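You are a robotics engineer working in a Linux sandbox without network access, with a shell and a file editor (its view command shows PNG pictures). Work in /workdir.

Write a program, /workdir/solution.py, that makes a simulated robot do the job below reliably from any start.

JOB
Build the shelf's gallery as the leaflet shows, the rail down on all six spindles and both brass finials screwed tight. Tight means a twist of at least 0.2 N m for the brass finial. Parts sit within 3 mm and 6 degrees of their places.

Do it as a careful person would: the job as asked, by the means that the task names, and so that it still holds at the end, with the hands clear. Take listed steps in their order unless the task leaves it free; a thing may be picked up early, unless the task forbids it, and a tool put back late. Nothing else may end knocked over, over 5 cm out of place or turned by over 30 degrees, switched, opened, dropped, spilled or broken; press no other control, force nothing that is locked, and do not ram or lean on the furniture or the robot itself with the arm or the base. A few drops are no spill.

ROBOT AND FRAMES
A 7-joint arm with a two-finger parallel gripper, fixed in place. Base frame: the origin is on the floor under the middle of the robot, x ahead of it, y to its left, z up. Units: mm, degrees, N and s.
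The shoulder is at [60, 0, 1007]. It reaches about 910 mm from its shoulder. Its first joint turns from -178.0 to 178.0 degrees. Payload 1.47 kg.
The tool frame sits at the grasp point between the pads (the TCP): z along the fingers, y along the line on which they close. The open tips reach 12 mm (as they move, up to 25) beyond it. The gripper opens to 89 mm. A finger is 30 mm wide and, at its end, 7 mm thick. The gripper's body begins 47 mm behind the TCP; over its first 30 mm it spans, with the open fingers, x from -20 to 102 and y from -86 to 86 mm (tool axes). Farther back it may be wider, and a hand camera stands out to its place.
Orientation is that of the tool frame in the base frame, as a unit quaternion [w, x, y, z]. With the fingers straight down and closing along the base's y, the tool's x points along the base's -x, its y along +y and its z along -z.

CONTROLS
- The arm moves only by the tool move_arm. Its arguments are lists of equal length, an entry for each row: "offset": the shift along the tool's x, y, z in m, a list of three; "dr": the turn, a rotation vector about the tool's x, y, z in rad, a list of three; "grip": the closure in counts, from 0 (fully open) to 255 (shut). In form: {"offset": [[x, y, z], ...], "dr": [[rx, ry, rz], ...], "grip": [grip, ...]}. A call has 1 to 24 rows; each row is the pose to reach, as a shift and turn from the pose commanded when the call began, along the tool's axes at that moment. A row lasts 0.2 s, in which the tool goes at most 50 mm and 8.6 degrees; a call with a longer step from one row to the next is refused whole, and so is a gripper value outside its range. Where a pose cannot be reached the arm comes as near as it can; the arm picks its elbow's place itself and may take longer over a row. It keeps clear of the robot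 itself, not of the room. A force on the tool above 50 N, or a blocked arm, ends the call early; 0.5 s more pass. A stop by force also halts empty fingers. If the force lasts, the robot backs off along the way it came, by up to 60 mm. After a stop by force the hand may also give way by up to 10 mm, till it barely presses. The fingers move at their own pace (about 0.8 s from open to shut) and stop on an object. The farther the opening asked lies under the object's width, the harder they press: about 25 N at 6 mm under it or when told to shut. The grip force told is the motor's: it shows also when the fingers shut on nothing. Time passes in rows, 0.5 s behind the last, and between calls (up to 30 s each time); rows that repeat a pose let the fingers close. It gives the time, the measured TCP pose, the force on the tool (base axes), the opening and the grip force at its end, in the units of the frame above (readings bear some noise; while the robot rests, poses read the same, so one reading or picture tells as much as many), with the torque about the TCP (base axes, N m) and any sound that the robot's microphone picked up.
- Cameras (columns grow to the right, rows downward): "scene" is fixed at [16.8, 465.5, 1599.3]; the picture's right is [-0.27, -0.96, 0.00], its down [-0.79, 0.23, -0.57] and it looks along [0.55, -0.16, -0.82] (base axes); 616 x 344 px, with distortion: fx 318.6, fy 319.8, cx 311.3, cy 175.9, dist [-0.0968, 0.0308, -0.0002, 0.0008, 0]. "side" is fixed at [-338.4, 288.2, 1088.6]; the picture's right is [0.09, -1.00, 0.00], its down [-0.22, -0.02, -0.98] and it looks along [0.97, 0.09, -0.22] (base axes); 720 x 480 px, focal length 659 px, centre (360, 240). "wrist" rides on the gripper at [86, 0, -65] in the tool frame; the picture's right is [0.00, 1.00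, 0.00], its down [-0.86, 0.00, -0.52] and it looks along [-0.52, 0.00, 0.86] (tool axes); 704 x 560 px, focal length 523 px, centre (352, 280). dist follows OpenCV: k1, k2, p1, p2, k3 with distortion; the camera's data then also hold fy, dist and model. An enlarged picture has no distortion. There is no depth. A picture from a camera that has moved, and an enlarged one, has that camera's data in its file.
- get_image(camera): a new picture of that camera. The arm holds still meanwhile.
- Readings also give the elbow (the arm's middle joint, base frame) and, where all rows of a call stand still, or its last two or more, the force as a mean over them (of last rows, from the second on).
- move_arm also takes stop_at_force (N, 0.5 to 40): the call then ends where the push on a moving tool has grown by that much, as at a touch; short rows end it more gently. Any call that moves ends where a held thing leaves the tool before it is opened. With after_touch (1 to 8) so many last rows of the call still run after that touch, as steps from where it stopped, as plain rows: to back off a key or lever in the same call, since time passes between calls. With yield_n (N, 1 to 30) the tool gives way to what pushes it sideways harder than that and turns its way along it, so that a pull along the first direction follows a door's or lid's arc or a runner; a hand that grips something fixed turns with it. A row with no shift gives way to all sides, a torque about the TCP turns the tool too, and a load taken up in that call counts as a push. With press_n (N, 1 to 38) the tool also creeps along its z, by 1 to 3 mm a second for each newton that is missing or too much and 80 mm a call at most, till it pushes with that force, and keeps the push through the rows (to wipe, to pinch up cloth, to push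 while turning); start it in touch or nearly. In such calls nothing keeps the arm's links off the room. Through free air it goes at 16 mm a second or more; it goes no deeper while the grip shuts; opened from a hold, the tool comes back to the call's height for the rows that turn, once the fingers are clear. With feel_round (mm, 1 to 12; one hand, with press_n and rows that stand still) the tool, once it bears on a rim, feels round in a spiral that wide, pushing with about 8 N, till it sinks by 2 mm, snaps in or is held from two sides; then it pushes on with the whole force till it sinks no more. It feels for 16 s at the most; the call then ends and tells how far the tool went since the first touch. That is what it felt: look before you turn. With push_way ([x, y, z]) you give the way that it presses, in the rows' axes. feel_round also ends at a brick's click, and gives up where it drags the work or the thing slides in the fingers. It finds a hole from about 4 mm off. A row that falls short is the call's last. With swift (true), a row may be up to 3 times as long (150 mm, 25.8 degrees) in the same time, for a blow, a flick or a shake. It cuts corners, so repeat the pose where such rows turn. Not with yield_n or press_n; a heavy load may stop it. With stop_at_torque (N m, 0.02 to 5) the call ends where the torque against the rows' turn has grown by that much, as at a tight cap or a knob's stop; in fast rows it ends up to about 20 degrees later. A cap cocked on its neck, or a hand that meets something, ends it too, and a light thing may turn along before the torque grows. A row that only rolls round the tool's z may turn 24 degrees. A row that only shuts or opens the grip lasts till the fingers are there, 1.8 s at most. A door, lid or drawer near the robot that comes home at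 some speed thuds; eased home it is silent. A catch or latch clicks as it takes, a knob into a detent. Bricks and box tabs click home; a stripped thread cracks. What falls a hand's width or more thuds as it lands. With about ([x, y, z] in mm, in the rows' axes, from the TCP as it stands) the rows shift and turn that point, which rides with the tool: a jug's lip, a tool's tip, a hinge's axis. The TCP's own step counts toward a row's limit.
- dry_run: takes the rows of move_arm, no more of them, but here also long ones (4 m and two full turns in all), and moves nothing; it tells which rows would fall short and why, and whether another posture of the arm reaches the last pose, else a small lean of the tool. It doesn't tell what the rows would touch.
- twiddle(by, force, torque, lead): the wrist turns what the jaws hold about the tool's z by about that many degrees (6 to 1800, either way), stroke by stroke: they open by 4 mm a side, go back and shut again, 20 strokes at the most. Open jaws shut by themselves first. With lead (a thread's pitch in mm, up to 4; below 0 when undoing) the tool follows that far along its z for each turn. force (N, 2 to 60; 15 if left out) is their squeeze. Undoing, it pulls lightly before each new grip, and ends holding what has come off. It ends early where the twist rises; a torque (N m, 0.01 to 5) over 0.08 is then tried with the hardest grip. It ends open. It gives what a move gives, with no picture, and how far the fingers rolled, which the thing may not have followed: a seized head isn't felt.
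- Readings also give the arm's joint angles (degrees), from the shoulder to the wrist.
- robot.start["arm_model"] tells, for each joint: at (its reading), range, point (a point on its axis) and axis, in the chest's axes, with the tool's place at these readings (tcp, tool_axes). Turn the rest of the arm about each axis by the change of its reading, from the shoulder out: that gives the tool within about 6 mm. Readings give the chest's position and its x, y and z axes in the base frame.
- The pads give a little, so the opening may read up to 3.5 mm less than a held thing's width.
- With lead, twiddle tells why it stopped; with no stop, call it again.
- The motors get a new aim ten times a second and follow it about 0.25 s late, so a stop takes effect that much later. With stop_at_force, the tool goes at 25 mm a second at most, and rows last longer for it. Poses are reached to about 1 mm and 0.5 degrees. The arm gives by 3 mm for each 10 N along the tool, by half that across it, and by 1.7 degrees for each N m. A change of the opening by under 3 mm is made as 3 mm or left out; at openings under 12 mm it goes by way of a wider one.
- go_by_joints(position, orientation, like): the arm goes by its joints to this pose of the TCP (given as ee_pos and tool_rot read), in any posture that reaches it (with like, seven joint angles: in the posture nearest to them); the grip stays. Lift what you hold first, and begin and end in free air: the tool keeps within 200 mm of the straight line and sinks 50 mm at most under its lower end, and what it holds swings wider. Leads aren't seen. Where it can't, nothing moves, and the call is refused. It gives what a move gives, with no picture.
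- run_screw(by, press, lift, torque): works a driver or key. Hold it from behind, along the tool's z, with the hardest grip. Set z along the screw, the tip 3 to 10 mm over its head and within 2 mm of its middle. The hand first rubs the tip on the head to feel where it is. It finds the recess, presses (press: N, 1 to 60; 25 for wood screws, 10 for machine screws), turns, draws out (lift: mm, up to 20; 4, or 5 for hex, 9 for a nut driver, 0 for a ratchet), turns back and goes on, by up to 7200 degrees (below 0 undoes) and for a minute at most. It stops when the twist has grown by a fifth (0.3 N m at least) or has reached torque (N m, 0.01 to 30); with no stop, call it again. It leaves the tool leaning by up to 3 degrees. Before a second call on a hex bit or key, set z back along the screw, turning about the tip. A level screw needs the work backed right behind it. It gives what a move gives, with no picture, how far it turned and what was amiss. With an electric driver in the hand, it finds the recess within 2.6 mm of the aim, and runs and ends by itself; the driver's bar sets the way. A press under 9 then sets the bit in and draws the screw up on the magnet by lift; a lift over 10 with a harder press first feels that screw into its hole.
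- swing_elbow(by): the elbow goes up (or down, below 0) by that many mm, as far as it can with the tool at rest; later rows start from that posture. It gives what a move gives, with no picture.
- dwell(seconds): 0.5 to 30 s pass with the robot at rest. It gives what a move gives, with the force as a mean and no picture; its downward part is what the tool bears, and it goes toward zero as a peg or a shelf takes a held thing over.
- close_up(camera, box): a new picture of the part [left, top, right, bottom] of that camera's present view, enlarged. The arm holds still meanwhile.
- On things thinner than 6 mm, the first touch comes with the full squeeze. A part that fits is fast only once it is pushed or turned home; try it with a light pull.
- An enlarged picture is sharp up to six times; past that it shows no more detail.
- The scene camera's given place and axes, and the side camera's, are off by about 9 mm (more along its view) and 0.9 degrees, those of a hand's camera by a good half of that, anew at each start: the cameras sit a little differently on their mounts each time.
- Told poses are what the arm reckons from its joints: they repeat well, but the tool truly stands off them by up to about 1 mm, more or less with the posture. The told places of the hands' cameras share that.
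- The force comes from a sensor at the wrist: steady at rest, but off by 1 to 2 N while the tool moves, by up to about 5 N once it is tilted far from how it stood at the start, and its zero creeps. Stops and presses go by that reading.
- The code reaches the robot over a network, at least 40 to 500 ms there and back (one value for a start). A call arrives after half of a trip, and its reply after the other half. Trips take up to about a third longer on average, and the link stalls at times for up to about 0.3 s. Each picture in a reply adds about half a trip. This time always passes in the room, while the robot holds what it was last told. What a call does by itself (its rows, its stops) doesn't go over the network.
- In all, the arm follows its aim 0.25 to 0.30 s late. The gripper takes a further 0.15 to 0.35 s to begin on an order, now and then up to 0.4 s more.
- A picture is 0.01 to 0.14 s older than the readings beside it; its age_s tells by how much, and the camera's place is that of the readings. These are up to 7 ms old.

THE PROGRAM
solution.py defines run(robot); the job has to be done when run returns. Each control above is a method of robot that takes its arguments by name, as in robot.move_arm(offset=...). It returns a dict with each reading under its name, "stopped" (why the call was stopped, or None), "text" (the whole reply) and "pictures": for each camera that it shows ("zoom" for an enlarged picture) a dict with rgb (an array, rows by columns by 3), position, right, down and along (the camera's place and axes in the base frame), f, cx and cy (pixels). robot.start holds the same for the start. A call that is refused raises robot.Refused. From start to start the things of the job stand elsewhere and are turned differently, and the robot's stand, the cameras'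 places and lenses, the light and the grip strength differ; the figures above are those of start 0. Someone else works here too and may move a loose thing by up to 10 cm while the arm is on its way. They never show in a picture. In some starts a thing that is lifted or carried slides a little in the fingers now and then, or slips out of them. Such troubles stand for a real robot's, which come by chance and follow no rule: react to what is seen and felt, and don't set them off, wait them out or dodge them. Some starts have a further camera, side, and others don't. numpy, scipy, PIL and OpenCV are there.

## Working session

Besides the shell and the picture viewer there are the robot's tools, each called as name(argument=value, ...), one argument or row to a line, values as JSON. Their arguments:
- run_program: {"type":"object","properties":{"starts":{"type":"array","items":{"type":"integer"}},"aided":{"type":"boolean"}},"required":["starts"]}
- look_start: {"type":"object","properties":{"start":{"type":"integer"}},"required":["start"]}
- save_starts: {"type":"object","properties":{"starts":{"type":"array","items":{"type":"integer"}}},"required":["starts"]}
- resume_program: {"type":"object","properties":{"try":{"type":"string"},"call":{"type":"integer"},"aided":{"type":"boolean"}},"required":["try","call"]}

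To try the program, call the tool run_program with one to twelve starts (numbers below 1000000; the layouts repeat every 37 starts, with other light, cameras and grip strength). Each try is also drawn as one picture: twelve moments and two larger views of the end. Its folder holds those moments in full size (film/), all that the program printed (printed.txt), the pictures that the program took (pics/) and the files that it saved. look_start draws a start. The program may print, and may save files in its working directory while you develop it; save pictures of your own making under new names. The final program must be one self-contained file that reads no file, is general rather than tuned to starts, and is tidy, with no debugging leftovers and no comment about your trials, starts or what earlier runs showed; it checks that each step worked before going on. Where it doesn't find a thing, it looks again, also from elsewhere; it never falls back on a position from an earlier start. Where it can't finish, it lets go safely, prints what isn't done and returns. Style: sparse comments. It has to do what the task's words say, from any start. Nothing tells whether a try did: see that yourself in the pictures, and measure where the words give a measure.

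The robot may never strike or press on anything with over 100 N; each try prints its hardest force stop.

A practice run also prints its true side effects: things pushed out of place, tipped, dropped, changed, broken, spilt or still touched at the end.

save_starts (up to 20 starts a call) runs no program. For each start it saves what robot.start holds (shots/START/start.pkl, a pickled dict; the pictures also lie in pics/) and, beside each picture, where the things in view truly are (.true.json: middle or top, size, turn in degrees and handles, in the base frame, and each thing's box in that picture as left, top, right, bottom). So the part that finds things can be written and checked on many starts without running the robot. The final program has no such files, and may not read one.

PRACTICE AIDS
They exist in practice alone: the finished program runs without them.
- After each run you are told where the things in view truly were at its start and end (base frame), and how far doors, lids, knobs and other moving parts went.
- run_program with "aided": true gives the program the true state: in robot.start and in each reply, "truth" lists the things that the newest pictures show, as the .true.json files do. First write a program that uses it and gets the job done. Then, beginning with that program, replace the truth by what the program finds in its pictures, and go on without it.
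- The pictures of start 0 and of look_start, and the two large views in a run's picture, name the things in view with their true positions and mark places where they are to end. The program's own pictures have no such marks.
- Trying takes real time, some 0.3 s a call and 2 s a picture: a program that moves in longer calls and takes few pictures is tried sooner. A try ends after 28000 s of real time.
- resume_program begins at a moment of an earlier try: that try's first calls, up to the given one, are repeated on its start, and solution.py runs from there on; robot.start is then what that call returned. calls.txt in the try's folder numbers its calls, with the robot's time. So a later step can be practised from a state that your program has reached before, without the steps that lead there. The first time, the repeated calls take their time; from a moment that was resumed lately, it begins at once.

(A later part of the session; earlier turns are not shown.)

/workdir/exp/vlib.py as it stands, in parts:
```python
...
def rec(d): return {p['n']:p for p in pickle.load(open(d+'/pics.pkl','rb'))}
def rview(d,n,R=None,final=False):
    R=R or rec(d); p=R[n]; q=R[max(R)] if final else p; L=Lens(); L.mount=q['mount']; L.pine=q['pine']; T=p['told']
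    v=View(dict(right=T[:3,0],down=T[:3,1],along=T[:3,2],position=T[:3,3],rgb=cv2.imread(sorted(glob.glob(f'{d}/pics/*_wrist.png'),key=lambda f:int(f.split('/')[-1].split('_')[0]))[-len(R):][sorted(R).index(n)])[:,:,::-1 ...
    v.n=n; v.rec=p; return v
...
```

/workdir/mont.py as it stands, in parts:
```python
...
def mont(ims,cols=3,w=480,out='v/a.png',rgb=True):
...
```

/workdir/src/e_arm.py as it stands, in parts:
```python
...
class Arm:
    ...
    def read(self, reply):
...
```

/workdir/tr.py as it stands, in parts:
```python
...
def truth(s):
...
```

```bash
cd /workdir && cat src/g_scene.py src/h_plan.py
```

```text
class Scene:
    """Where the things are, kept up to date from wrist pictures, and how far the gallery is built."""

    def __init__(self, arm):
        self.arm, self.space = arm, arm.space
        self.shelf = self.rail = self.leaflet = self.top = None
        self.parts, self.boards = [], []
        self.seated, self.capped, self.railed = set(), set(), False

    def slot(self, k, height=0):
        return self.shelf @ pose(np.eye(3), SLOTS[k] + height * UP)

    def place_of(self, k):
        """Where the middle of the spindle or post of a slot belongs."""
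        return self.slot(k, -ROW[k].foot)

    def rail_place(self):
        return shifted(self.shelf, (RAIL_LEVEL + RAIL[:, 2].max()) * UP)

    def finial_place(self, k):
        return self.slot(k, RAIL_LEVEL + np.ptp(RAIL[:, 2]) - FINIAL.foot)

    def missing(self, kind):
        """How many parts of a kind should lie about, less those that are known."""
        needed = 2 - len(self.capped) if kind is FINIAL else sum(ROW[k] is kind for k in range(8) if k not in self.seated)
        return needed - sum(part.kind is kind for part in self.parts)

    def fixtures(self):
        """Name, pose and shape of all but the loose turned parts; a shape is a box's corners or a kind."""
        out = [('shelf', self.shelf, SHELF)] + [(('rod', k), self.slot(k), ROD) for k in (0, 7)]
        out += [(('seated', k), self.place_of(k), ROW[k]) for k in self.seated]
        out += [(('finial', k), self.finial_place(k), FINIAL) for k in self.capped]
        if self.railed or self.rail is not None:
            out.append(('rail', self.rail_place() if self.railed else self.rail, RAIL))
        if self.leaflet is not None:
            out += [('leaflet', self.leaflet, LEAFLET), ('sheet', self.leaflet @ SHEET_LEAN, SHEET)]
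        for i, (corners, T) in enumerate(self.boards):
            blocks = BARS if corners is RAIL_BOARD else [HOLDER + p for p in HOLDERS]
            out += [(('board', i, j), T, block) for j, block in enumerate([corners] + blocks)]
        return out

    def furnish(self):
        things = self.fixtures() + [(part, part.pose, part.kind) for part in self.parts]
        self.space.solids = {name: Solid(T, shape.points if isinstance(shape, Kind) else shape) for name, T, shape in things}

    def sweep(self, middle, stations):
        """Pictures from high up; a station is a radius and a bearing from middle."""
        views = []
        for radius, offset in stations:
            P = flat(self.arm.model.shoulder) + radius * heading(middle + offset) + self.space.table * UP
            self.arm.travel(self.arm.aimed(P, 450, middle + offset, 35 if radius > 600 else 25))
            views.append(self.arm.look())
        return views

    def overview(self, wide=False):
        stations = [(490, d) for d in (-38, -13, 13, 38)] + [(690, d) for d in (46, 23, 0, -23, -46)]
        if wide:
            stations = ([(530, d) for d in (-65, -45, -25, 0, 25, 45, 65)] + [(730, d) for d in (68, 52, 36, 18, -18, -36, -52, -68)]
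                        + [(400, d) for d in (-40, 0, 40)])
        return self.sweep(bearing(self.shelf[:3, 3] - self.arm.model.shoulder), stations)

    def begin(self):
        """Finds the shelf, learns the camera's mount and the table's height on it, and finds the rest."""
        arm, lens = self.arm, self.arm.lens
        camera = arm.robot.start['pictures']['scene']
        eye, ray = np.array(camera['position']), np.array(camera['along'])
        middle = bearing(eye + ray * (self.space.table - eye[2]) / ray[2] - arm.model.shoulder)
        arm.jump(arm.raised(arm.q, self.space.table + 320))
        views = []
        for station in [(radius, d) for radius in (530, 690) for d in (10, -10, 30, -30, 50, -50, 75, -75)]:
            views += self.sweep(middle, [station])
            self.shelf, score = find_row(views, self.space.table + SHELF_HEIGHT, (), False)
            if score > 0.8:
                break
        else:
            raise Trouble('the shelf is nowhere to be seen')
        wide = self.overview()
        self.shelf, _ = find_row(wide, self.shelf[2, 3], (), False)
        strip = apply(self.shelf, box(range(-160, 161, 8), (-14, 14), [0]))
        lens.pine = np.median(np.vstack([lookup(v.logs, v.project(strip))[v.sees(strip)] for v in wide]), 0)
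        for view in wide:
            view.adopt(lens)
        self.leaflet = find_leaflet(Plan(wide, self.space.table), self.space.table, self.shelf)
        self.furnish()
        close = []
        out = bearing(self.shelf[:3, 1] * np.sign(self.shelf[:3, 1] @ (self.shelf[:3, 3] - arm.model.shoulder)))
        for x, swing, tilt in ((0, -90, 0), (-100, 0, 0), (0, 0, 35), (100, 0, 0), (0, 90, 0)):
            arm.travel(arm.aimed(self.shelf[:3, 3] + x * heading(out + 90), 270, out + swing, tilt))
            close.append(arm.look())
        mount, row, error = calibrate(close, self.shelf)
        if error > 1.2:
            raise Trouble('the pictures of the shelf do not agree')
        lens.mount = mount
        self.space.table = row[2, 3] - SHELF_HEIGHT
        for view in wide + close:
            view.adopt(lens)
        self.shelf = max((slid(row, [0, 0, 0, deg]) for deg in (0, 180)), key=lambda T: fit_block(close, T, SHELF, 'pine', (2, 1))[1])
        self.top = find_table(Plan(wide, self.space.table), self.space.table)
        self.take_stock(wide)

    def survey(self, wide=False):
        """Looks over the whole table again."""
        views = self.overview(wide)
        if not self.track_shelf(views):
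            row, _ = find_row(views, self.space.table + SHELF_HEIGHT, self.seated, self.railed)
            row = row if row[:3, 0] @ self.shelf[:3, 0] > 0 else slid(row, [0, 0, 0, 180])
            self.shelf, self.space.solids = row, {}
            if not self.track_shelf(views):
                raise Trouble('the shelf is not to be found')
        self.take_stock(views)

    def take_stock(self, views):
        table = self.space.table
        plan = Plan(views, table)
        self.leaflet = find_leaflet(plan, table, self.shelf)
        taken = plan.cover(self.shelf, SHELF) | (1 - plan.cover(np.eye(4), np.column_stack([self.top, np.zeros(4)])))
        if self.leaflet is not None:
            taken |= plan.cover(self.leaflet, LEAFLET * [1.3, 2, 1])
        self.rail = None
        if not self.railed:
            rough = max((plan.match(rail_pattern(plan, z), z, range(180)) for z in (table + 10, table + 28)), key=lambda m: m[1])
            rail, share = fit_rail(views, rough[0])
            self.rail = rail if rough[1] > 0.5 and share > 0.5 else None
        self.boards = find_boards(plan, table, taken, 0 * taken if self.rail is None else plan.cover(self.rail, RAIL * [1, 1.3, 1]))
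        self.parts = []
        self.find_loose(views)
        self.boards = [(corners, T if corners is RAIL_BOARD else self.board_way(views, T)) for corners, T in self.boards]
        self.furnish()

    def board_way(self, views, T):
        """A spindle board's pose, turned so that its holders are where spindles stand or holes show."""
        def signs(T):
            holes = apply(T, HOLDERS)
            standing = sum(any(norm(flat(p.centre - P)) < 8 and p.kind.pegged for p in self.parts) for P in holes)
            dark = [lookup(cv2.dilate(v.spots(v.scale(P)), np.ones((7, 7))), v.project(P)) for v in views for P in holes if v.sees(P)]
            return standing + 3 * np.mean(dark or [0])
        return max((T, slid(T, [0, 0, 0, 180])), key=signs)

    def find_loose(self, views):
        """Renews the loose parts that the pictures cover."""
        known = [(T, shape.rough if isinstance(shape, Kind) else [shape]) for name, T, shape in self.fixtures()
                 if name != 'shelf' and name[0] != 'board']
        found = find_parts(views, known, self.space.table, self.top)

        def same(a, b):
            return norm(a.centre - b.centre) < 18 and a.kind.tint == b.kind.tint

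        def covered(part):
            points, itself = apply(part.pose, part.kind.points[::9]), [p for p in self.parts if same(p, part)]
            return sum(v.sees(points).all() and self.space.hidden(v.eye, points, itself).mean() < 0.3 for v in views) >= 2

        kept = [old for old in self.parts if not covered(old) and not any(same(old, new) and covered(new) for new in found)]
        self.parts = kept + [new for new in found if not any(same(old, new) for old in kept) and (covered(new) or len(views) > 4)]
        self.furnish()

    def shelf_contour(self, view, T):
        free = [SLOTS[k] for k in range(1, 7) if k not in self.seated]
        contour = [(*outline(view, T, [SHELF], 5), 'pine'), hole_contour(view, T, [] if self.railed else free, HOLE_RADIUS)]
        for k in (0, 7):
            if k not in self.capped:
                foot = RAIL_LEVEL + 13 if self.railed else RAIL_LEVEL if k in self.seated else 0
                points, normals = outline(view, T, [p + SLOTS[k] for p in ROD.pieces], 1.5)
                contour.append((points[points[:, 2] > foot + 1], normals[points[:, 2] > foot + 1], 'brass'))
        return visible(view, T, contour, self.space, ['shelf', ('rod', 0), ('rod', 7)])

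    def track_shelf(self, views):
        """Refines the shelf's pose; False if it isn't near where it was."""
        start = pose(self.shelf[:3, :3], [*self.shelf[:2, 3], self.space.table + SHELF_HEIGHT])
        T, share = fit(lambda x: slid(start, x), (3, 3, 0.5, 0.7), views, self.shelf_contour, (4, 2, 1, 0.7))
        self.q=share
        if share > 0.55:
            self.shelf = T
            self.furnish()
        return share > 0.55

    def close_views(self, points, distance, skip, count=2):
        views = []
        for _ in range(count):
            self.arm.travel(self.arm.viewpoint(points, distance, skip, [v.eye for v in views]))
            views.append(self.arm.look())
        return views

    def inspect(self, part):
        """The part as it shows from close by, with what stands round it."""
        views = self.close_views(apply(part.pose, part.kind.points[::15]), 220, [part])
        self.find_loose(views)
        near = [p for p in self.parts if p.kind is part.kind and norm(p.centre - part.centre) < 45]
        if not near:
            raise Trouble('the %s is not where it was' % part.kind.name)
        part = min(near, key=lambda p: norm(p.centre - part.centre))
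        part.pose = fit_part(views, part, (1.5, 0.8, 0.5), space=self.space)[0].pose
        self.furnish()
        return part

    def inspect_rail(self):
        """Measures the rail from both sides at both ends, and turns its z away from its blind holes."""
        views = []
        ends = sorted((-130, 130), key=lambda x: norm(apply(self.rail, [x, 0, 0]) - self.arm.pose[:3, 3]))
        for x, sides in zip(ends, ((1, -1), (-1, 1))):
            for side in sides:
                points = apply(self.rail, box(x + np.linspace(-60, 60, 7), [0], [0]))
                self.arm.travel(self.arm.viewpoint(points, 260, ['rail'], side=UP + 0.7 * side * np.cross(UP, self.rail[:3, 0])))
                views.append(self.arm.look())
        rail, share = fit_rail(views, self.rail, self.space)
        if share < 0.6 or norm(rail[:3, 3] - self.rail[:3, 3]) > 15:
            raise Trouble('the rail is not where it was')
        darkness = {1: [], -1: []}
        for view in views:
            spots = cv2.dilate(view.spots(view.scale(rail[:3, 3])), np.ones((5, 5)))
            for side in darkness:
                for P in apply(rail, SLOTS[1:-1] + [0, 0, side * 6.5]):
                    if angle(view.eye - P, side * rail[:3, 2]) < 65 and view.sees(P, 8) and not self.space.hidden(view.eye, P[None], ['rail'])[0]:
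                        darkness[side].append(lookup(spots, view.project(P)))
        side = max(darkness, key=lambda s: len(darkness[s]))
        self.q=(share,{k:np.round(v,2) for k,v in darkness.items()})
        if len(darkness[side]) < 3:
            raise Trouble('the faces of the rail do not show')
        holed = np.median(darkness[side]) > 0.12
        self.rail = nudged(rail, [0, 0, 0, 180]) if holed == (side > 0) else rail
        self.furnish()


HOVER = 55
# Where a part's middle lies on the pads (across them, and back from the tips), and the cost of that.
PADS = [(0, 9, 0), (0, 6, 8), (6, 7, 6), (-6, 7, 6), (9, 5, 16), (-9, 5, 16), (11, 3.5, 30), (-11, 3.5, 30)]
PITCHES = [0] + [sign * deg for deg in (12, 22, 30, 36, 42, 48, 54, 60, 66, 76, 90, 105, 120, 143, 165) for sign in (1, -1)]
SLIGHT_PITCHES = [deg for deg in PITCHES if abs(deg) < 70]
HEADINGS = [turn(UP, deg) for deg in range(0, 360, 15)]


def cheapest(options, rest, slack=8):
    """The best of (cost, option) pairs, where rest(option) gives the rest of the cost and a result."""
    best, least = None, math.inf
    for cost, option in sorted(options, key=lambda o: o[0]):
        if cost + slack >= least:
            break
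        more, result = rest(option)
        if cost + more < least:
            best, least = result, cost + more
    return least, best


def way_up(tool):
    """The steepest direction in the plane of the pads."""
    return unit(UP - (UP @ tool[:3, 1]) * tool[:3, 1])


def holding(kind, pitch, x=0, depth=9):
    """The pose in the tool of a turned part whose head leans toward the camera by pitch."""
    axis = turn([0, 1, 0], -pitch) @ -UP
    return pose(frame(axis, np.array([0.0, 1, 0])), [x, 0, tip_reach(2 * kind.radius) - depth])


def resting(kind, tilt, spot):
    return pose(turn([0, 1, 0], tilt), spot + kind.resting_height(abs(tilt)) * UP)


class Grasp:
    """The tool's pose on a thing, the opening to come with, the thing's pose in the tool and its width there."""

    def __init__(self, tool, opening, hold, width):
        self.tool, self.opening, self.hold, self.width = tool, opening, hold, width


class Planner:
    """Chooses how to take things and set them down so that the hand stays clear and within reach."""

    def __init__(self, scene):
        self.scene, self.arm, self.space = scene, scene.arm, scene.space

    def passage(self, tool, openings, skip=(), rise=HOVER):
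        """The cost of coming down to a pose, and the best of the openings for it."""
        poses = [shifted(tool, d * way_up(tool)) for d in np.linspace(0, rise, int(rise / 14) + 1)]
        clear, best = 0.8, None
        for opening in openings:
            least = math.inf
            for T in poses:
                least = min(least, self.space.hand_clearance(T, opening, skip))
                if least < clear:
                    break
            else:
                clear, best = least + 0.3, opening
            if least < -6 or clear > 4:
                break
        q = best and self.arm.posture(tool)[0]
        if q is None or self.space.arm_clearance(self.arm.model.frames(q)[0]) < 0:
            return math.inf, None
        return 10 * max(0, 3 - clear) + max(0, 7 - clear) + self.arm.reachable([poses[-1], tool]), best

    def lean_cost(self, tool):
        """A first guess at how awkward a pose is; endless if it is plainly impossible."""
        lean = angle(tool[:3, 2], -UP)
        wrist = norm(apply(tool, [0, 0, -247]) - self.arm.model.shoulder)
        if lean > 80 or wrist > 700:
            return math.inf
        swing = angle(flat(tool[:3, 0]), flat(tool[:3, 3] - self.arm.model.shoulder))
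        return 0.3 * lean + 0.05 * swing + 0.3 * max(0, wrist - 630) + 0.6 * abs(90 - angle(tool[:3, 1], UP))

    def setting(self, hold, targets, width, skip=(), rise=HOVER, headings=HEADINGS):
        """The cost and the best pose for a held thing; targets are (cost, pose), each free to turn about the vertical."""
        options = []
        for cost, target in targets:
            if self.arm.lowest(target @ inv(hold), width + 7) > self.space.table:
                outward = unit(flat(target[:3, 3] - self.arm.model.shoulder))
                for R in headings:
                    T = turned(target, R, target[:3, 3])
                    # A lying part is easiest to stand up with its head toward the robot.
                    awry = 30 * (T[:3, 2] @ outward + norm(T[:2, 2]))
                    options.append((cost + awry + self.lean_cost(T @ inv(hold)), T))
        return cheapest([o for o in options if o[0] < math.inf],
                        lambda T: (self.passage(T @ inv(hold), [width + 7], skip, rise)[0], T))

    def grasp(self, part, targets, pitches, rise=HOVER, skews=(0,), pads=PADS):
        """The cost and the best grasp of a turned part for bringing it to one of the targets."""
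        kind, standing = part.kind, abs(part.axis[2]) > 0.94
        holds = [(cost + 0.35 * min(abs(pitch), 66), holding(kind, pitch, x, depth)) for pitch in pitches for x, depth, cost in pads]
        leans = range(0, 180, 15) if standing else (0, 8, -8, 16, -16, 24, -24)
        options = []
        for axis in [part.axis] if standing or not kind.reversible else [part.axis, -part.axis]:
            level = frame(axis, across(axis) if standing else np.cross(UP, axis))
            for roll, skew in [(deg + half, skew) for skew in skews for deg in ((0,) if skew else leans) for half in (0, 180)]:
                T = pose(level @ turn(UP, roll), part.centre)
                askew = turned(T, turn(UP, skew), part.centre)
                for i, (cost, hold) in enumerate(holds):
                    tool = askew @ inv(hold)
                    if tool[2, 2] < -0.3:
                        options.append((cost + 40 * bool(skew) + self.lean_cost(tool), (tool, T, (i, skew))))
        settings = {}

        def rest(option):
            tool, T, key = option
            width = kind.head - kind.foot + 1 if key[1] else 2 * kind.radius
            if settings.get(key) == math.inf or self.arm.lowest(tool, 2 * kind.radius) < self.space.table + 0.8:
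                return math.inf, None
            cost, opening = self.passage(tool, [width + 14, width + 9, width + 6])
            if cost < math.inf and key not in settings:
                settings[key] = self.setting(inv(tool) @ T, targets, width, [part], rise)[0]
            return cost + settings.get(key, 0), Grasp(tool, opening, inv(tool) @ T, width)

        return cheapest([o for o in options if o[0] < math.inf], rest, 20)

    def rail_grasp(self):
        """The cost and the best grasp of the rail, from above, for putting it on the rods."""
        rail, width = self.scene.rail, np.ptp(RAIL[:, 1])
        options = []
        for x in (0, 25, -25, 50, -50):
            for depth, cost in ((14, 0), (11, 5), (8, 15), (6, 30)):
                for half in (0, 180):
                    hold = pose(turn([0, 1, 0], 180) @ turn(UP, half), [x, 0, tip_reach(width) - depth + RAIL[:, 2].max()])
                    options.append((cost + 0.5 * abs(x) + self.lean_cost(rail @ inv(hold)), hold))

        def rest(hold):
            cost, opening = self.passage(rail @ inv(hold), [width + 14, width + 9, width + 6])
            cost += self.setting(hold, [(0, self.scene.rail_place())], width, ['rail'], HOVER, HEADINGS[::12])[0]
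            return cost, Grasp(rail @ inv(hold), opening, hold, width)

        return cheapest(options, rest)

    def spots(self, skip=(), count=5):
        """Free places on the table and the shelf where a small part may be set down, each with a cost."""
        scene, shoulder = self.scene, flat(self.arm.model.shoulder)
        middle = bearing(scene.shelf[:3, 3] - shoulder)
        places = [shoulder + r * heading(middle + d) + self.space.table * UP for r in range(420, 661, 30) for d in range(-54, 55, 3)]
        places = [P for P in places if within(scene.top, P) > 50] + list(apply(scene.shelf, box(range(-160, 161, 40), [60], [0])))
        rated = []
        for P in places:
            solids = self.space.near(P, 130, skip)
            low = min([s.distance(P[None] + 5 * UP)[0] for s in solids if s.points[:, 2].max() > P[2] + 2], default=130)
            high = min([s.distance(P[None] + 40 * UP)[0] for s in solids if s.points[:, 2].max() > P[2] + 30], default=130)
            if low > 28:
                rated.append((0.3 * max(0, 110 - high) + 0.4 * max(0, 55 - low) + 0.1 * abs(norm(flat(P) - shoulder) - 520), P))
        chosen = []
        for cost, P in sorted(rated, key=lambda r: r[0]):
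            if len(chosen) < count and all(norm(P - Q) > 70 for _, Q in chosen):
                chosen.append((cost, P))
        return chosen
```

```bash
cd /workdir && cat src/i_job.py; echo ------; cat exp/dev.py; echo ------; cat exp/x.py; echo -----; cat resume.py; echo ----; cat exp/vlib.py; echo ----; cat build.sh lg; echo; cat exp/fake.py
```

```text
class Job:
    def __init__(self, robot):
        self.space = Space(740)
        self.arm = Arm(robot, self.space)
        self.scene = Scene(self.arm)
        self.planner = Planner(self.scene)
        self.kind = self.hold = self.width = None

    def close_on(self, tool, grasp, points):
        """Comes down to a thing, shuts the fingers and checks that it is between them."""
        arm, up = self.arm, way_up(tool)
        arm.go(shifted(tool, ((arm.aim[:3, 3] - tool[:3, 3]) @ up) * up))
        if arm.touch(tool):
            if (arm.aim[:3, 3] - tool[:3, 3]) @ up > 2.5:
                raise Trouble('the fingers met something')
            arm.go(shifted(arm.aim, up))
        arm.open_to(0)
        if not min(grasp.width, 24) - 6 < arm.opening < grasp.width + 2:
            arm.open_to(grasp.opening)
            raise Trouble('the fingers did not close on it')
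        self.hold, self.width = inv(arm.pose) @ tool @ grasp.hold, grasp.width
        arm.load = apply(self.hold, points)

    def take(self, part, grasp):
        arm = self.arm
        arm.open_to(grasp.opening)
        arm.travel(shifted(grasp.tool, HOVER * way_up(grasp.tool)))
        seen, share = fit_part([arm.look()], part, (2.5, 1.2, 0.6), (1, 1, 1, 2, 2), self.space)
        if share < 0.45 or norm(seen.centre - part.centre) > 3.5:
            raise Trouble('the %s has moved' % part.kind.name)
        self.close_on(shifted(grasp.tool, seen.centre - part.centre), grasp, part.kind.points)
        self.kind = part.kind
        self.scene.parts.remove(part)
        self.scene.furnish()
        self.lift(HOVER)

    def lift(self, height):
        """Raises what is held, gently at first."""
        arm, start = self.arm, self.arm.aim
        steps = [3, 6, 9, 13, 20] + list(np.linspace(20, height, math.ceil(height / 20))[1:])
        arm.follow([shifted(start, d * UP) for d in steps])
        self.check_hold()

    def check_hold(self):
        if self.arm.opening < min(self.width, 24) - 8:
            raise Trouble('it slipped out of the fingers')

    def let_go(self, rise=HOVER):
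        arm = self.arm
        arm.open_to(self.width + 7)
        self.kind = self.hold = arm.load = None
        arm.go(shifted(arm.aim, rise * way_up(arm.aim)), 15)

    def measure_hold(self, view):
        """Finds how the part sits in the fingers; returns whether it has slid."""
        hold, share = fit_held(view, self.kind, self.hold)
        if share < 0.45:
            raise Trouble('the %s does not show in the fingers' % self.kind.name)
        slide, twist = gap(self.hold, hold)
        self.hold = hold
        self.arm.load = apply(self.hold, self.kind.points)
        return slide > 4 or twist > 6

    def carry(self, targets, rise, headings=HEADINGS):
        """Brings what is held over the best of the targets, and returns that one."""
        _, target = self.planner.setting(self.hold, targets, self.width, (), rise, headings)
        if target is None:
            raise Trouble('no way to set it down')
        self.arm.travel(shifted(target @ inv(self.hold), rise * UP))
        self.check_hold()
        return target

    def line_up(self, place, rise):
        """Holds the part over its place on the shelf, and returns the tool's pose that puts it there."""
        for _ in range(3):
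            target = self.carry([(0, place())], rise)
            view = self.arm.look()
            slid_far = self.measure_hold(view)
            self.space.solids['held'] = Solid(view.tool @ self.hold, self.kind.points)
            found = self.scene.track_shelf([view])
            self.scene.furnish()
            if not found:
                raise Trouble('the shelf is not where it was')
            if not slid_far:
                return pose(target[:3, :3], place()[:3, 3]) @ inv(self.hold)
        raise Trouble('it keeps sliding in the fingers')

    def height_over(self, tool):
        """How far the tool stands above a pose."""
        return self.arm.pose[2, 3] - tool[2, 3]

    def seat(self, part, k):
        """Puts a spindle in its hole or a post on its rod."""
        arm, scene = self.arm, self.scene
        entry = ROD.head if part.kind is POST else PEGS[-1][0] - part.kind.head
        _, grasp = self.planner.grasp(part, [(0, scene.place_of(k))], SLIGHT_PITCHES, entry + 25)
        if grasp is None:
            raise Trouble('no way to take the %s' % part.kind.name)
        self.take(part, grasp)
        for _ in range(4):
            tool = self.line_up(lambda: scene.place_of(k), entry + 22)
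            arm.go(shifted(tool, (entry + 20) * UP))
            if not arm.touch(shifted(tool, (entry - 6) * UP), 5, 9):
                arm.touch(shifted(tool, -6 * UP), 5, 9)
            self.check_hold()
            if self.height_over(tool) < 2:
                break
            arm.go(shifted(arm.aim, (entry + 22 - self.height_over(tool)) * UP), 10)
        else:
            raise Trouble('the %s does not go in' % part.kind.name)
        self.let_go(75)
        scene.seated.add(k)
        scene.furnish()

    def stand_row(self):
        scene = self.scene
        while len(scene.seated) < len(ROW):
            part = min((p for p in scene.parts if p.kind is not FINIAL),
                       key=lambda p: (p.kind is POST, norm(p.centre - self.arm.pose[:3, 3])))
            k = min((k for k in range(8) if ROW[k] is part.kind and k not in scene.seated),
                    key=lambda k: norm(scene.slot(k)[:3, 3] - part.centre))
            self.seat(scene.inspect(part), k)

    def fit_rail(self):
        arm, scene = self.arm, self.scene
        scene.inspect_rail()
        _, grasp = self.planner.rail_grasp()
        if grasp is None:
            raise Trouble('no way to take the rail')
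        arm.open_to(grasp.opening)
        arm.travel(shifted(grasp.tool, HOVER * way_up(grasp.tool)))
        view = arm.look()
        seen, share = fit(lambda x: nudged(scene.rail, x), (0.5, 1, 1, 1, 0.3, 0.3), [view],
                          lambda view, T: visible(view, T, rail_contour(view, T), self.space, ['rail']), (2.5, 1.2, 0.6))
        if share < 0.5 or gap(seen, scene.rail)[0] > 3.5:
            raise Trouble('the rail has moved')
        self.close_on(seen @ inv(grasp.hold), grasp, box_edges(RAIL, 15))
        scene.rail = None
        scene.furnish()
        self.lift(HOVER)
        entry = ROD.head - RAIL_LEVEL
        target = self.carry([(0, scene.rail_place())], entry + 22, HEADINGS[::12])
        view = arm.look()
        T, share = fit(lambda x: view.tool @ nudged(self.hold, x), (0.01, 0.5, 1, 1, 1, 0.5), [view], rail_contour, (2.5, 1.2, 0.6))
        self.hold = inv(view.tool) @ T
        self.space.solids['held'] = Solid(T, RAIL)
        scene.track_shelf([view])
        scene.furnish()
        place = scene.rail_place()
        tool = (place if place[:3, 0] @ target[:3, 0] > 0 else slid(place, [0, 0, 0, 180])) @ inv(self.hold)
        for x in (0, 2.5, -2.5, 5, -5):
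            arm.go(shifted(tool, (entry + 8) * UP + x * place[:3, 0]))
            arm.touch(shifted(tool, -3 * UP + x * place[:3, 0]), 8, 34)
            if self.height_over(tool) < 2:
                break
            arm.go(shifted(arm.aim, (entry + 8 - self.height_over(tool)) * UP), 8)
        else:
            raise Trouble('the rail does not go down')
        self.let_go()
        scene.railed = True
        scene.furnish()

    def set_down(self, targets, measure=True):
        """Sets the held part down on the best of the targets."""
        arm, kind = self.arm, self.kind
        target = self.carry(targets, 30)
        if measure and self.measure_hold(arm.look()):
            target = self.carry(targets, 30)
        arm.go(shifted(target @ inv(self.hold), 28 * UP))
        arm.touch(shifted(target @ inv(self.hold), -8 * UP), 2.5, 13)
        part = Part(kind, arm.pose @ self.hold)
        self.let_go()
        self.scene.parts.append(part)
        self.scene.furnish()
        return part

    def stand_finial(self, part, k):
        """Sets a finial on its foot, in more than one step if need be; returns it with a grasp from straight above."""
        for step in range(5):
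            part = self.scene.inspect(part)
            if angle(part.axis, UP) < 8:
                part.pose = pose(np.eye(3), part.centre)
                _, grasp = self.planner.grasp(part, [(0, self.scene.finial_place(k))], [0], pads=PADS[:1])
                if grasp:
                    return part, grasp
            spots = self.planner.spots([part])
            targets = [(cost + abs(tilt) / 2, resting(FINIAL, tilt, P)) for cost, P in spots for tilt in (0, 10, -10)]
            cost, grasp = self.planner.grasp(part, targets, SLIGHT_PITCHES)
            if cost > 115 + 40 * step:
                targets = [(cost, resting(FINIAL, tilt, P)) for cost, P in spots[:2] for tilt in (76, -76, 104, -104)]
                _, grasp = self.planner.grasp(part, targets, PITCHES, skews=(0, 30, -30, 50, -50, 90))
            if grasp is None:
                break
            self.take(part, grasp)
            part = self.set_down(targets, grasp.width == 2 * FINIAL.radius)
        raise Trouble('the finial cannot be stood up')

    def cap(self, part, k):
        arm, scene = self.arm, self.scene
        self.take(*self.stand_finial(part, k))
        entry = ROD.head - RAIL_LEVEL - 13
        tool = self.line_up(lambda: scene.finial_place(k), entry + 20)
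        arm.go(shifted(tool, (entry + 18) * UP))
        arm.touch(shifted(tool, 2 * UP), 3, 12)
        for _ in range(6):
            arm.read(arm.robot.twiddle(by=1080, force=15, torque=0.3, lead=1))
            arm.settle()
            arm.counts = arm.counts_for(arm.opening)
            if arm.stopped or self.height_over(tool) < 0.5:
                break
        self.let_go()
        scene.capped.add(k)
        scene.furnish()

    def run(self):
        scene = self.scene
        scene.begin()
        self.stand_row()
        self.fit_rail()
        for k in (0, 7):
            self.cap(min((p for p in scene.parts if p.kind is FINIAL), key=lambda p: norm(p.centre - scene.slot(k)[:3, 3])), k)


def run(robot):
    Job(robot).run()
------


import pickle as _pk, functools as _ft, os as _os, time as _tm, traceback as _tb
np.set_printoptions(suppress=True,precision=2,linewidth=190)
_LOG=open('log.txt','w'); _print=print
def dbg(*a): _print(*a,file=_LOG,flush=True)
_PICS=[]; _N=[0]; _D=[0]; _TRUTH=[None]; _JOB=[None]
def _fmt(x):
    if isinstance(x,Part): return '%s@%s/%.0f'%(x.kind.name,np.round(x.centre,1),angle(x.axis,UP))
    if isinstance(x,Kind): return x.name
    if isinstance(x,Grasp): return 'G(psi%.0f lean%.0f x%.0f open%s w%.0f)'%(math.degrees(math.atan2(x.hold[0,2],-x.hold[2,2])),angle(x.tool[:3,2],-UP),x.hold[0,3],x.opening,x.width)
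    if isinstance(x,np.ndarray): return 'T%s z%s'%(np.round(x[:3,3],1),np.round(x[:3,2],2)) if x.shape==(4,4) else (str(np.round(x,1)) if x.size<8 else 'arr')
    if isinstance(x,(float,np.floating)): return '%.2f'%x
    if isinstance(x,View): return 'v%d'%x.n
    if isinstance(x,(tuple,list)): return '('+' '.join(map(_fmt,x))+')' if len(x)<7 else 'list%d'%len(x)
    if isinstance(x,(int,str,bool,np.bool_,type(None))): return str(x)
    return '.'
def _trace(cls,name,after=None,quiet=False):
    f=getattr(cls,name) if cls else globals()[name]
    def g(*a,**k):
        if not quiet: dbg('  '*_D[0]+'>',name,*[_fmt(x) for x in a[bool(cls):]])
        _D[0]+=1; t0=_tm.time()
        try: r=f(*a,**k)
        except Trouble as e: dbg('  '*_D[0]+'!',name,e); raise
        finally: _D[0]-=1
        if r is not None or after: dbg('  '*_D[0]+'<',name,_fmt(r),after(*a) if after else '','%.0fs'%(_tm.time()-t0) if _tm.time()-t0>3 else '')
        return r
    setattr(cls,name,g) if cls else globals().__setitem__(name,g)
class _Robot:
    def __init__(s,r): s.r=r; s.start=r.start; s.Refused=r.Refused
    def __getattr__(s,n):
        def f(**k):
            try: r=getattr(s.r,n)(**k)
            except s.r.Refused as e: dbg('  '*_D[0]+'REFUSED',n,e,np.array(k.get('like',0)),np.array(k.get('position',0)),_JOB[0].arm.q); raise
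            _N[0]+=1
            if r.get('truth'): _TRUTH[0]=r['truth']
            if n not in('get_image','go_by_joints','close_up','dry_run') or r.get('stopped'):
                dbg('  '*_D[0]+'#%d'%_N[0],n,len(k.get('grip',[])) or '',{a:b for a,b in k.items() if a not in('offset','dr','grip','position','orientation','like')} or '','p',np.array(r['ee_pos']),'F',np.array(r['wrist_force']),'w',r['width'],(r.get('stopped') or '').replace('the force on the tool changed by as much as was asked; the commanded pose now lies on the row\'s line, as far along as the tool got','TOUCH'),
                    *([l for l in r['text'].split('\n') if not l.startswith(('time','ee_pos','tool_rot','wrist_force','width','grasp_f','joint','elbow','chest'))] if n=='twiddle' or 'sound' in r['text'] or 'feel_round' in k or 'stop_at_torque' in k else []))
            return r
        return f
_oldlook=Arm.look
def _look(self,*a,**k):
    v=_oldlook(self,*a,**k); v.n=_N[0]; j=_JOB[0]
    _PICS.append(dict(n=v.n,told=v.told,f=v.f,centre=v.centre,opening=v.opening,mount=self.lens.mount,pine=self.lens.pine,q=self.q,hold=j and j.hold,kind=j and j.kind and j.kind.name,shelf=j and j.scene.shelf,seated=j and set(j.scene.seated),truth=_TRUTH[0],
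        parts=j and [(p.kind.name,p.pose) for p in j.scene.parts],rail=j and j.scene.rail,railed=j and j.scene.railed,capped=j and set(j.scene.capped),boards=j and [(c is RAIL_BOARD,T) for c,T in j.scene.boards],leaflet=j and j.scene.leaflet,top=j and j.scene.top,table=self.space.table))
    return v
Arm.look=_look
_oldfit=fit
def fit(place,spreads,views,contour,reaches):
    T,share=_oldfit(place,spreads,views,contour,reaches); _LAST[:]=[share,inv(place(np.zeros(len(spreads))))@T,[v.n for v in views][:3]]
    return T,share
_LAST=[]
def _last(*a): return 'share %.2f d %s r %s %s'%(_LAST[0],_LAST[1][:3,3],np.degrees(rotvec(_LAST[1][:3,:3])),_LAST[2])
def _stock(sc,*a): return 'table %.1f rail %s boards %d leaflet %s parts %s'%(sc.space.table,_fmt(sc.rail),len(sc.boards),sc.leaflet is not None,' '.join(_fmt(p) for p in sc.parts))
_SKIP=('run','check_hold','height_over','lift')
for _n,_f in list(vars(Job).items()):
    if callable(_f) and not _n.startswith('_') and _n not in _SKIP: _trace(Job,_n,(lambda *a:'still %.2f moved %.2f d %s r %.1f free %s %.1f v%d'%(*fit_held.q[:2],fit_held.q[2][:3,3],np.degrees(rotvec(fit_held.q[2][:3,:3]))[1],fit_held.q[3][:3,3],np.degrees(rotvec(fit_held.q[3][:3,:3]))[1],a[1].n)) if _n in('measure_hold',) else None,_n in('measure_hold',))
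_oldclose=Job.close_on
def _close(self,*a,**k): dbg('  '*_D[0]+'hover fit',_last()); return _oldclose(self,*a,**k)
Job.close_on=_close
_trace(Scene,'take_stock',_stock,True); _trace(Scene,'track_shelf',_last,True); _trace(Scene,'inspect',_last); _trace(Scene,'inspect_rail',lambda s:_fmt(s.rail)+_last()); _trace(Scene,'survey')
_trace(None,'calibrate',None,True); _trace(Planner,'grasp',None,True); _trace(Planner,'rail_grasp',None,True)
def main(job): job.run()
def run(robot):
    t0=_tm.time(); c0=_tm.process_time()
    try: _JOB[0]=Job(_Robot(robot)); main(_JOB[0])
    except Exception: dbg(_tb.format_exc()[-700:]); print(_tb.format_exc().split('\n')[-2][-150:])
    finally: _pk.dump(_PICS,open('pics.pkl','wb')); dbg('END calls',_N[0],'pics',len(_PICS),'real %.0f cpu %.0f'%(_tm.time()-t0,_tm.process_time()-c0))
------
def main(job):
    scene=job.scene; scene.seated=set(range(8)); scene.parts=[p for p in scene.parts if p.kind is FINIAL]; job.kind=job.hold=job.arm.load=None; job.arm.counts=job.arm.counts_for(job.arm.opening); scene.furnish()
    job.fit_rail()
    for k in (0, 7):
        job.cap(min((p for p in scene.parts if p.kind is FINIAL), key=lambda p: norm(p.centre - scene.slot(k)[:3, 3])), k)
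-----
# python3 resume.py RUN LOOK_N exp/x.py : dev build whose main() starts from the scene recorded at that look
import sys,pickle,base64,subprocess,re
d,n,x=sys.argv[1],int(sys.argv[2]),sys.argv[3]
p={p['n']:p for p in pickle.load(open(f'runs/{d}/pics.pkl','rb'))}[n]; p.pop('truth')
st=pickle.load(open('shots/0/start.pkl','rb')); p['model']={k:st[k] for k in ('arm_model','chest position')}
open('/tmp/res.py','w').write(f'''
import base64 as _b
_P=_pk.loads(_b.b64decode({base64.b64encode(pickle.dumps(p))!r})); _N[0]={sys.argv[4] if len(sys.argv)>4 else n}
_oldinit=Job.__init__
def _init(self,robot):
    robot.start=dict(_P['model'],**robot.start); _oldinit(self,robot); p=_P; sc=self.scene; K={{k.name:k for k in (WHITE,GREEN,POST,FINIAL)}}
    self.arm.lens.mount,self.arm.lens.pine,self.space.table=p['mount'],p['pine'],p['table']
    sc.shelf,sc.seated,sc.rail,sc.railed,sc.capped,sc.leaflet,sc.top=(p[k] for k in 'shelf seated rail railed capped leaflet top'.split())
    sc.parts=[Part(K[k],T) for k,T in p['parts']]; sc.boards=[(RAIL_BOARD if r else SPINDLE_BOARD,T) for r,T in p['boards']]; sc.furnish()
    if p['hold'] is not None:
        self.hold,self.kind=p['hold'],K.get(p['kind']); self.width=2*self.kind.radius if self.kind else 22; self.arm.counts=255
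        self.arm.load=apply(self.hold,self.kind.points if self.kind else box_edges(RAIL,15))
Job.__init__=_init
'''+open(x).read())
subprocess.run(['./build.sh','dev','/tmp/res.py'])
----
import glob,pickle,sys,time
for f in sorted(glob.glob('/workdir/src/[a-y]_*.py')): exec(compile(open(f).read(),f,'exec'))
sys.path.insert(0,'/workdir')
from mont import mont
np.set_printoptions(suppress=True,precision=2,linewidth=170)
def draw(view,T,cont,im=None):
    im=view.rgb.copy() if im is None else im
    for pts,nr,_ in cont:
        for u,n in zip(view.project(apply(T,pts)),nr):
            cv2.line(im,tuple((u*16).astype(int)),tuple(((u+3*n)*16).astype(int)),(255,0,255),1,cv2.LINE_AA,4)
    return im
def mkview(p,lens):
    T=p['told']
    v=View(dict(right=T[:3,0],down=T[:3,1],along=T[:3,2],position=T[:3,3],rgb=cv2.imdecode(p['jpg'],1),f=p['f'],cx=p['centre'][0]+.5,cy=p['centre'][1]+.5),lens,p['opening'])
    v.tag=p['tag']; return v
def load(d,tag=None,lens=None): return [mkview(p,lens or Lens()) for p in pickle.load(open(d+'/pics.pkl','rb')) if tag is None or p['tag'].startswith(tag)]
def ba_lens(s):
    M,S=pickle.load(open('/workdir/exp/ba.pkl','rb'))[s]; L=Lens(); L.mount=M
    P=apply(S,box(range(-160,161,20),(20,50,80),[0]))
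    L.pine=np.median(np.vstack([lookup(v.logs,v.project(P[v.sees(P)])) for v in load(SETS[s],'holes',L)]),0); return L,S
from tr import truth
SETS={s:f'/workdir/runs/010_start{s}' for s in (1,4,16,20,26,35,7,23,36,19)}; SETS.update({s:f'/workdir/runs/009_start{s}' for s in (12,29)})
def true_row(s):
    b=[x for x in truth(s) if 'pine' in x['name']][0]
    S=pose(turn(UP,b['yaw']),b['centre'][:2]+[762]); return S@pose(np.eye(3),[0,-36,0])
def rec(d): return {p['n']:p for p in pickle.load(open(d+'/pics.pkl','rb'))}
def rview(d,n,R=None,final=False):
    R=R or rec(d); p=R[n]; q=R[max(R)] if final else p; L=Lens(); L.mount=q['mount']; L.pine=q['pine']; T=p['told']
    v=View(dict(right=T[:3,0],down=T[:3,1],along=T[:3,2],position=T[:3,3],rgb=cv2.imread(sorted(glob.glob(f'{d}/pics/*_wrist.png'),key=lambda f:int(f.split('/')[-1].split('_')[0]))[-len(R):][sorted(R).index(n)])[:,:,::-1].copy(),f=p['f'],cx=p['centre'][0]+.5,cy=p['centre'][1]+.5),L,p['opening'])
    v.n=n; v.rec=p; return v
KINDS={k.name:k for k in (WHITE,GREEN,POST,FINIAL)}
class FakeRobot:
    def __init__(s,n): s.start=pickle.load(open(f'/workdir/shots/{n}/start.pkl','rb'))
def rscene(d,n):
    p=rec(d)[n]; arm=Arm(FakeRobot(0),Space(p['table'])); sc=Scene(arm); arm.lens.mount=p['mount']; arm.lens.pine=p['pine']; arm.q=p['q']; arm.aim=arm.pose=p['told']@inv(CAMERA); arm.opening=p['opening']
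    sc.shelf,sc.seated,sc.rail,sc.railed,sc.capped,sc.leaflet,sc.top=(p[k] for k in 'shelf seated rail railed capped leaflet top'.split())
    sc.parts=[Part(KINDS[k],T) for k,T in p['parts']]; sc.boards=[(RAIL_BOARD if r else SPINDLE_BOARD,T) for r,T in p['boards']]; sc.furnish(); return sc
----
#!/bin/bash
# ./build.sh            -> final solution.py ; ./build.sh dev [exp/x.py] -> with logging
cd /workdir; cat src/[a-y]_*.py > solution.py
[ "$1" = dev ] && cat exp/dev.py $2 >> solution.py
python3 -m py_compile solution.py && wc -l solution.py
#!/bin/bash
# lg run [from-pattern] : compact log
cut -c1-${W:-200} /workdir/runs/$1/log.txt | grep -v "^  File\|^    *[~^]\|> \(carry\|close_on\|line_up\|let_go\|take\|inspect \)\|< \(carry\|line_up\)" | sed 's/^ *//; s/move_arm //; s/stop_at_force/sf/'

# offline scene from truth
exec(open('exp/vlib.py').read())
exec(open('exp/truth_tab.py').read())
class FakeRobot:
    def __init__(s,n): s.start=pickle.load(open(f'shots/{n}/start.pkl','rb'))
def true_scene(n,fin_off=0):
    arm=Arm(FakeRobot(n),Space(740)); sc=Scene(arm); t=TRUTH[n]
    for name,c,y,tl in t:
        c=np.array(c,float)
        if 'pine' in name: sc.shelf=pose(turn(UP,y),[c[0],c[1],762])@pose(np.eye(3),[0,-36,0])
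        elif 'leaf' in name: sc.leaflet=pose(turn(UP,y),[c[0],c[1],740])@pose(np.eye(3),[0,-96,0])
        elif name=='gallery rail': sc.rail=pose(turn(UP,y),c)
        elif name=='rail board': sc.boards.append((RAIL_BOARD,pose(turn(UP,y),[c[0],c[1],749])))
        elif 'board' in name: sc.boards.append((SPINDLE_BOARD,pose(turn(UP,y),[c[0],c[1],749])))
        else:
            k=FINIAL if 'fin' in name else POST if 'post' in name else WHITE if 'white' in name else GREEN
            T=pose(turn(UP,y+fin_off)@turn([0,1,0],tl),c+[0,0,.5])
            if k is FINIAL: T=T@pose(np.eye(3),[0,0,3.15]); T[2,3]=(749 if c[2]>757 else 740)+k.resting_height(tl)
            sc.parts.append(Part(k,T))
    m=flat(sc.shelf[:3,3]); R=turn(UP,45)
    sc.top=(np.array([[340,-560,0],[1000,-560,0],[1000,560,0],[340,560,0]])@R.T+[60,0,0])[:,:2].astype(np.float32)
    sc.furnish(); return sc
```

View /workdir/start0/pics/000_scene.png

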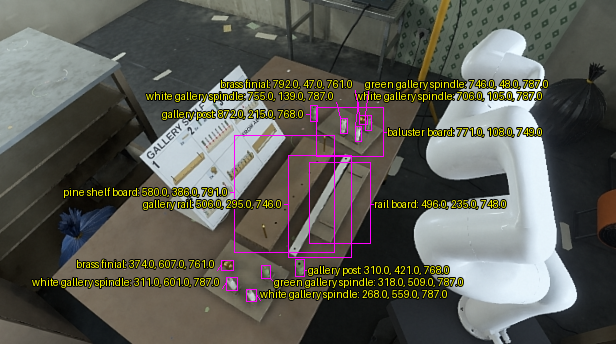

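```bash
cd /workdir && ls runs | tr '\n' ' '; echo; ./lg 017_start9 | head -20; ./lg 016_start9 | head; cat exp/truth_tab.py | head -c 1500; cat tr.py mont.py
```

```text
003_start0 004_start1 004_start2 004_start3 004_start5 005_start0 006_start0 007_start0 008_start0 009_start12 009_start29 010_start1 010_start16 010_start19 010_start20 010_start23 010_start26 010_start35 010_start36 010_start4 010_start7 011_start16 011_start28 011_start9 012_start16 012_start9 013_start16 013_start28 013_start9 014_start28 015_start28 016_start9 017_start9 
> fit_rail
> inspect_rail
< inspect_rail None T[338.4 142.3 765.2] z[-0.66 -0.69  0.28]share 0.51 d [0.5  1.39 0.37] r [2.73 0.19 0.44] [203, 205, 207] 9s
< rail_grasp (inf None)  
! fit_rail no way to take the rail
Traceback (most recent call last):
try: _JOB[0]=Job(_Robot(robot)); main(_JOB[0])
job.fit_rail()
try: r=f(*a,**k)
raise Trouble('no way to take the rail')
<run_path>.Trouble: no way to take the rail

END calls 209 pics 4 real 10 cpu 2
> fit_rail
> inspect_rail
< inspect_rail None T[338.  142.7 765.2] z[-0.66 -0.69  0.28]share 0.94 d [-0.9  0.  -0. ] r [ 0.01  0.   -0.  ] [203, 205, 207] 9s
< rail_grasp (inf None)  
! fit_rail no way to take the rail
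Traceback (most recent call last):
try: _JOB[0]=Job(_Robot(robot)); main(_JOB[0])
job.fit_rail()
try: r=f(*a,**k)
raise Trouble('no way to take the rail')
TRUTH={0: [('pine shelf board', [580.0, 386.0, 791.0], -45.0, 0), ('white gallery spindle', [268.0, 559.0, 787.0], -45.0, 0), ('green gallery spindle', [318.0, 509.0, 787.0], -45.0, 0), ('white gallery spindle', [311.0, 601.0, 787.0], -45.0, 0), ('gallery post', [310.0, 421.0, 768.0], 59.0, 0), ('white gallery spindle', [706.0, 105.0, 787.0], -55.0, 0), ('green gallery spindle', [746.0, 48.0, 787.0], -55.0, 0), ('white gallery spindle', [755.0, 139.0, 787.0], -55.0, 0), ('gallery post', [872.0, 215.0, 768.0], -155.0, 0), ('gallery rail', [506.0, 295.0, 746.0], -43.0, 0), ('brass finial', [374.0, 607.0, 761.0], -121.0, 92), ('brass finial', [792.0, 47.0, 761.0], 118.0, 92), ('rail board', [496.0, 235.0, 748.0], -45.0, 0), ('baluster board', [771.0, 108.0, 749.0], -55.0, 0)], 1: [('pine shelf board', [519.0, 396.0, 791.0], -49.0, 0), ('white gallery spindle', [237.0, 610.0, 787.0], -21.0, 0), ('green gallery spindle', [302.0, 585.0, 787.0], -21.0, 0), ('white gallery spindle', [258.0, 666.0, 787.0], -21.0, 0), ('gallery post', [332.0, 621.0, 777.0], -155.0, 0), ('white gallery spindle', [708.0, 82.0, 787.0], -35.0, 0), ('green gallery spindle', [766.0, 42.0, 787.0], -35.0, 0), ('white gallery spindle', [742.0, 131.0, 787.0], -35.0, 0), ('gallery post', [879.0, 146.0, 777.0], 20.0, 0), ('gallery rail', [394.0, 263.0, 763.0], -62.0, 0), ('brass finial', [107.0, 610.0, 752.0], 173.0, 92), ('brass finial', [785.0, 113.0, 761.0], 83.0, 92), ('rail board', [395.0, 245.0, 748.0], -48.import json,glob
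def truth(s):
    out=[]
    for c in ['scene','side','wrist']:
        try: t=json.load(open(f'shots/{s}/pics/000_{c}.true.json'))['things']
        except: continue
        for x in t:
            if not any(y['name']==x['name'] and y['centre']==x['centre'] for y in out): out.append(x)
    return out
import sys,cv2,numpy as np,pickle
def mont(ims,cols=3,w=480,out='v/a.png',rgb=True):
    h=int(w*560/704)
    t=[]
    for im in ims:
        s=min(w/im.shape[1],h/im.shape[0]); r=cv2.resize(im,None,fx=s,fy=s,interpolation=cv2.INTER_AREA if s<1 else cv2.INTER_LINEAR)
        c=np.zeros((h,w,3),np.uint8); c[:r.shape[0],:r.shape[1]]=r[:h,:w]; t.append(c)
    while len(t)%cols: t.append(np.zeros_like(t[0]))
    g=np.vstack([np.hstack(t[i:i+cols]) for i in range(0,len(t),cols)])
    cv2.imwrite(out,g[:,:,::-1] if rgb else g)
if __name__=='__main__':
    cols=int(sys.argv[1]); w=int(sys.argv[2])
    mont([cv2.imread(f) for f in sys.argv[3:]],cols,w,rgb=False)
```

```bash
cd /workdir && cat > /tmp/a.py <<'E'
exec(open('exp/vlib.py').read())
d='runs/016_start9'; R=rec(d); vs=[rview(d,n,R) for n in sorted(R)]
mont([v.rgb for v in vs],2,640)
print([ (x['name'],x['centre'],x) for x in truth(9) if x['name']=='gallery rail'])
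print(R[203]['rail'])
E
python3 /tmp/a.py
```

```text
[('gallery rail', [340.0, 144.0, 763.0], {'name': 'gallery rail', 'centre': [340.0, 144.0, 763.0], 'size': [400.0, 22.0, 13.0], 'yaw': -44.0, 'tilt': 0, 'foot_top_z': [757.0, 770.0], 'box': [319, 146, 367, 235]})]
[[ -0.72   0.48   0.5  337.76]
 [  0.69   0.5    0.52 146.82]
 [ -0.01   0.72  -0.69 771.98]
 [  0.     0.     0.     1.  ]]
```

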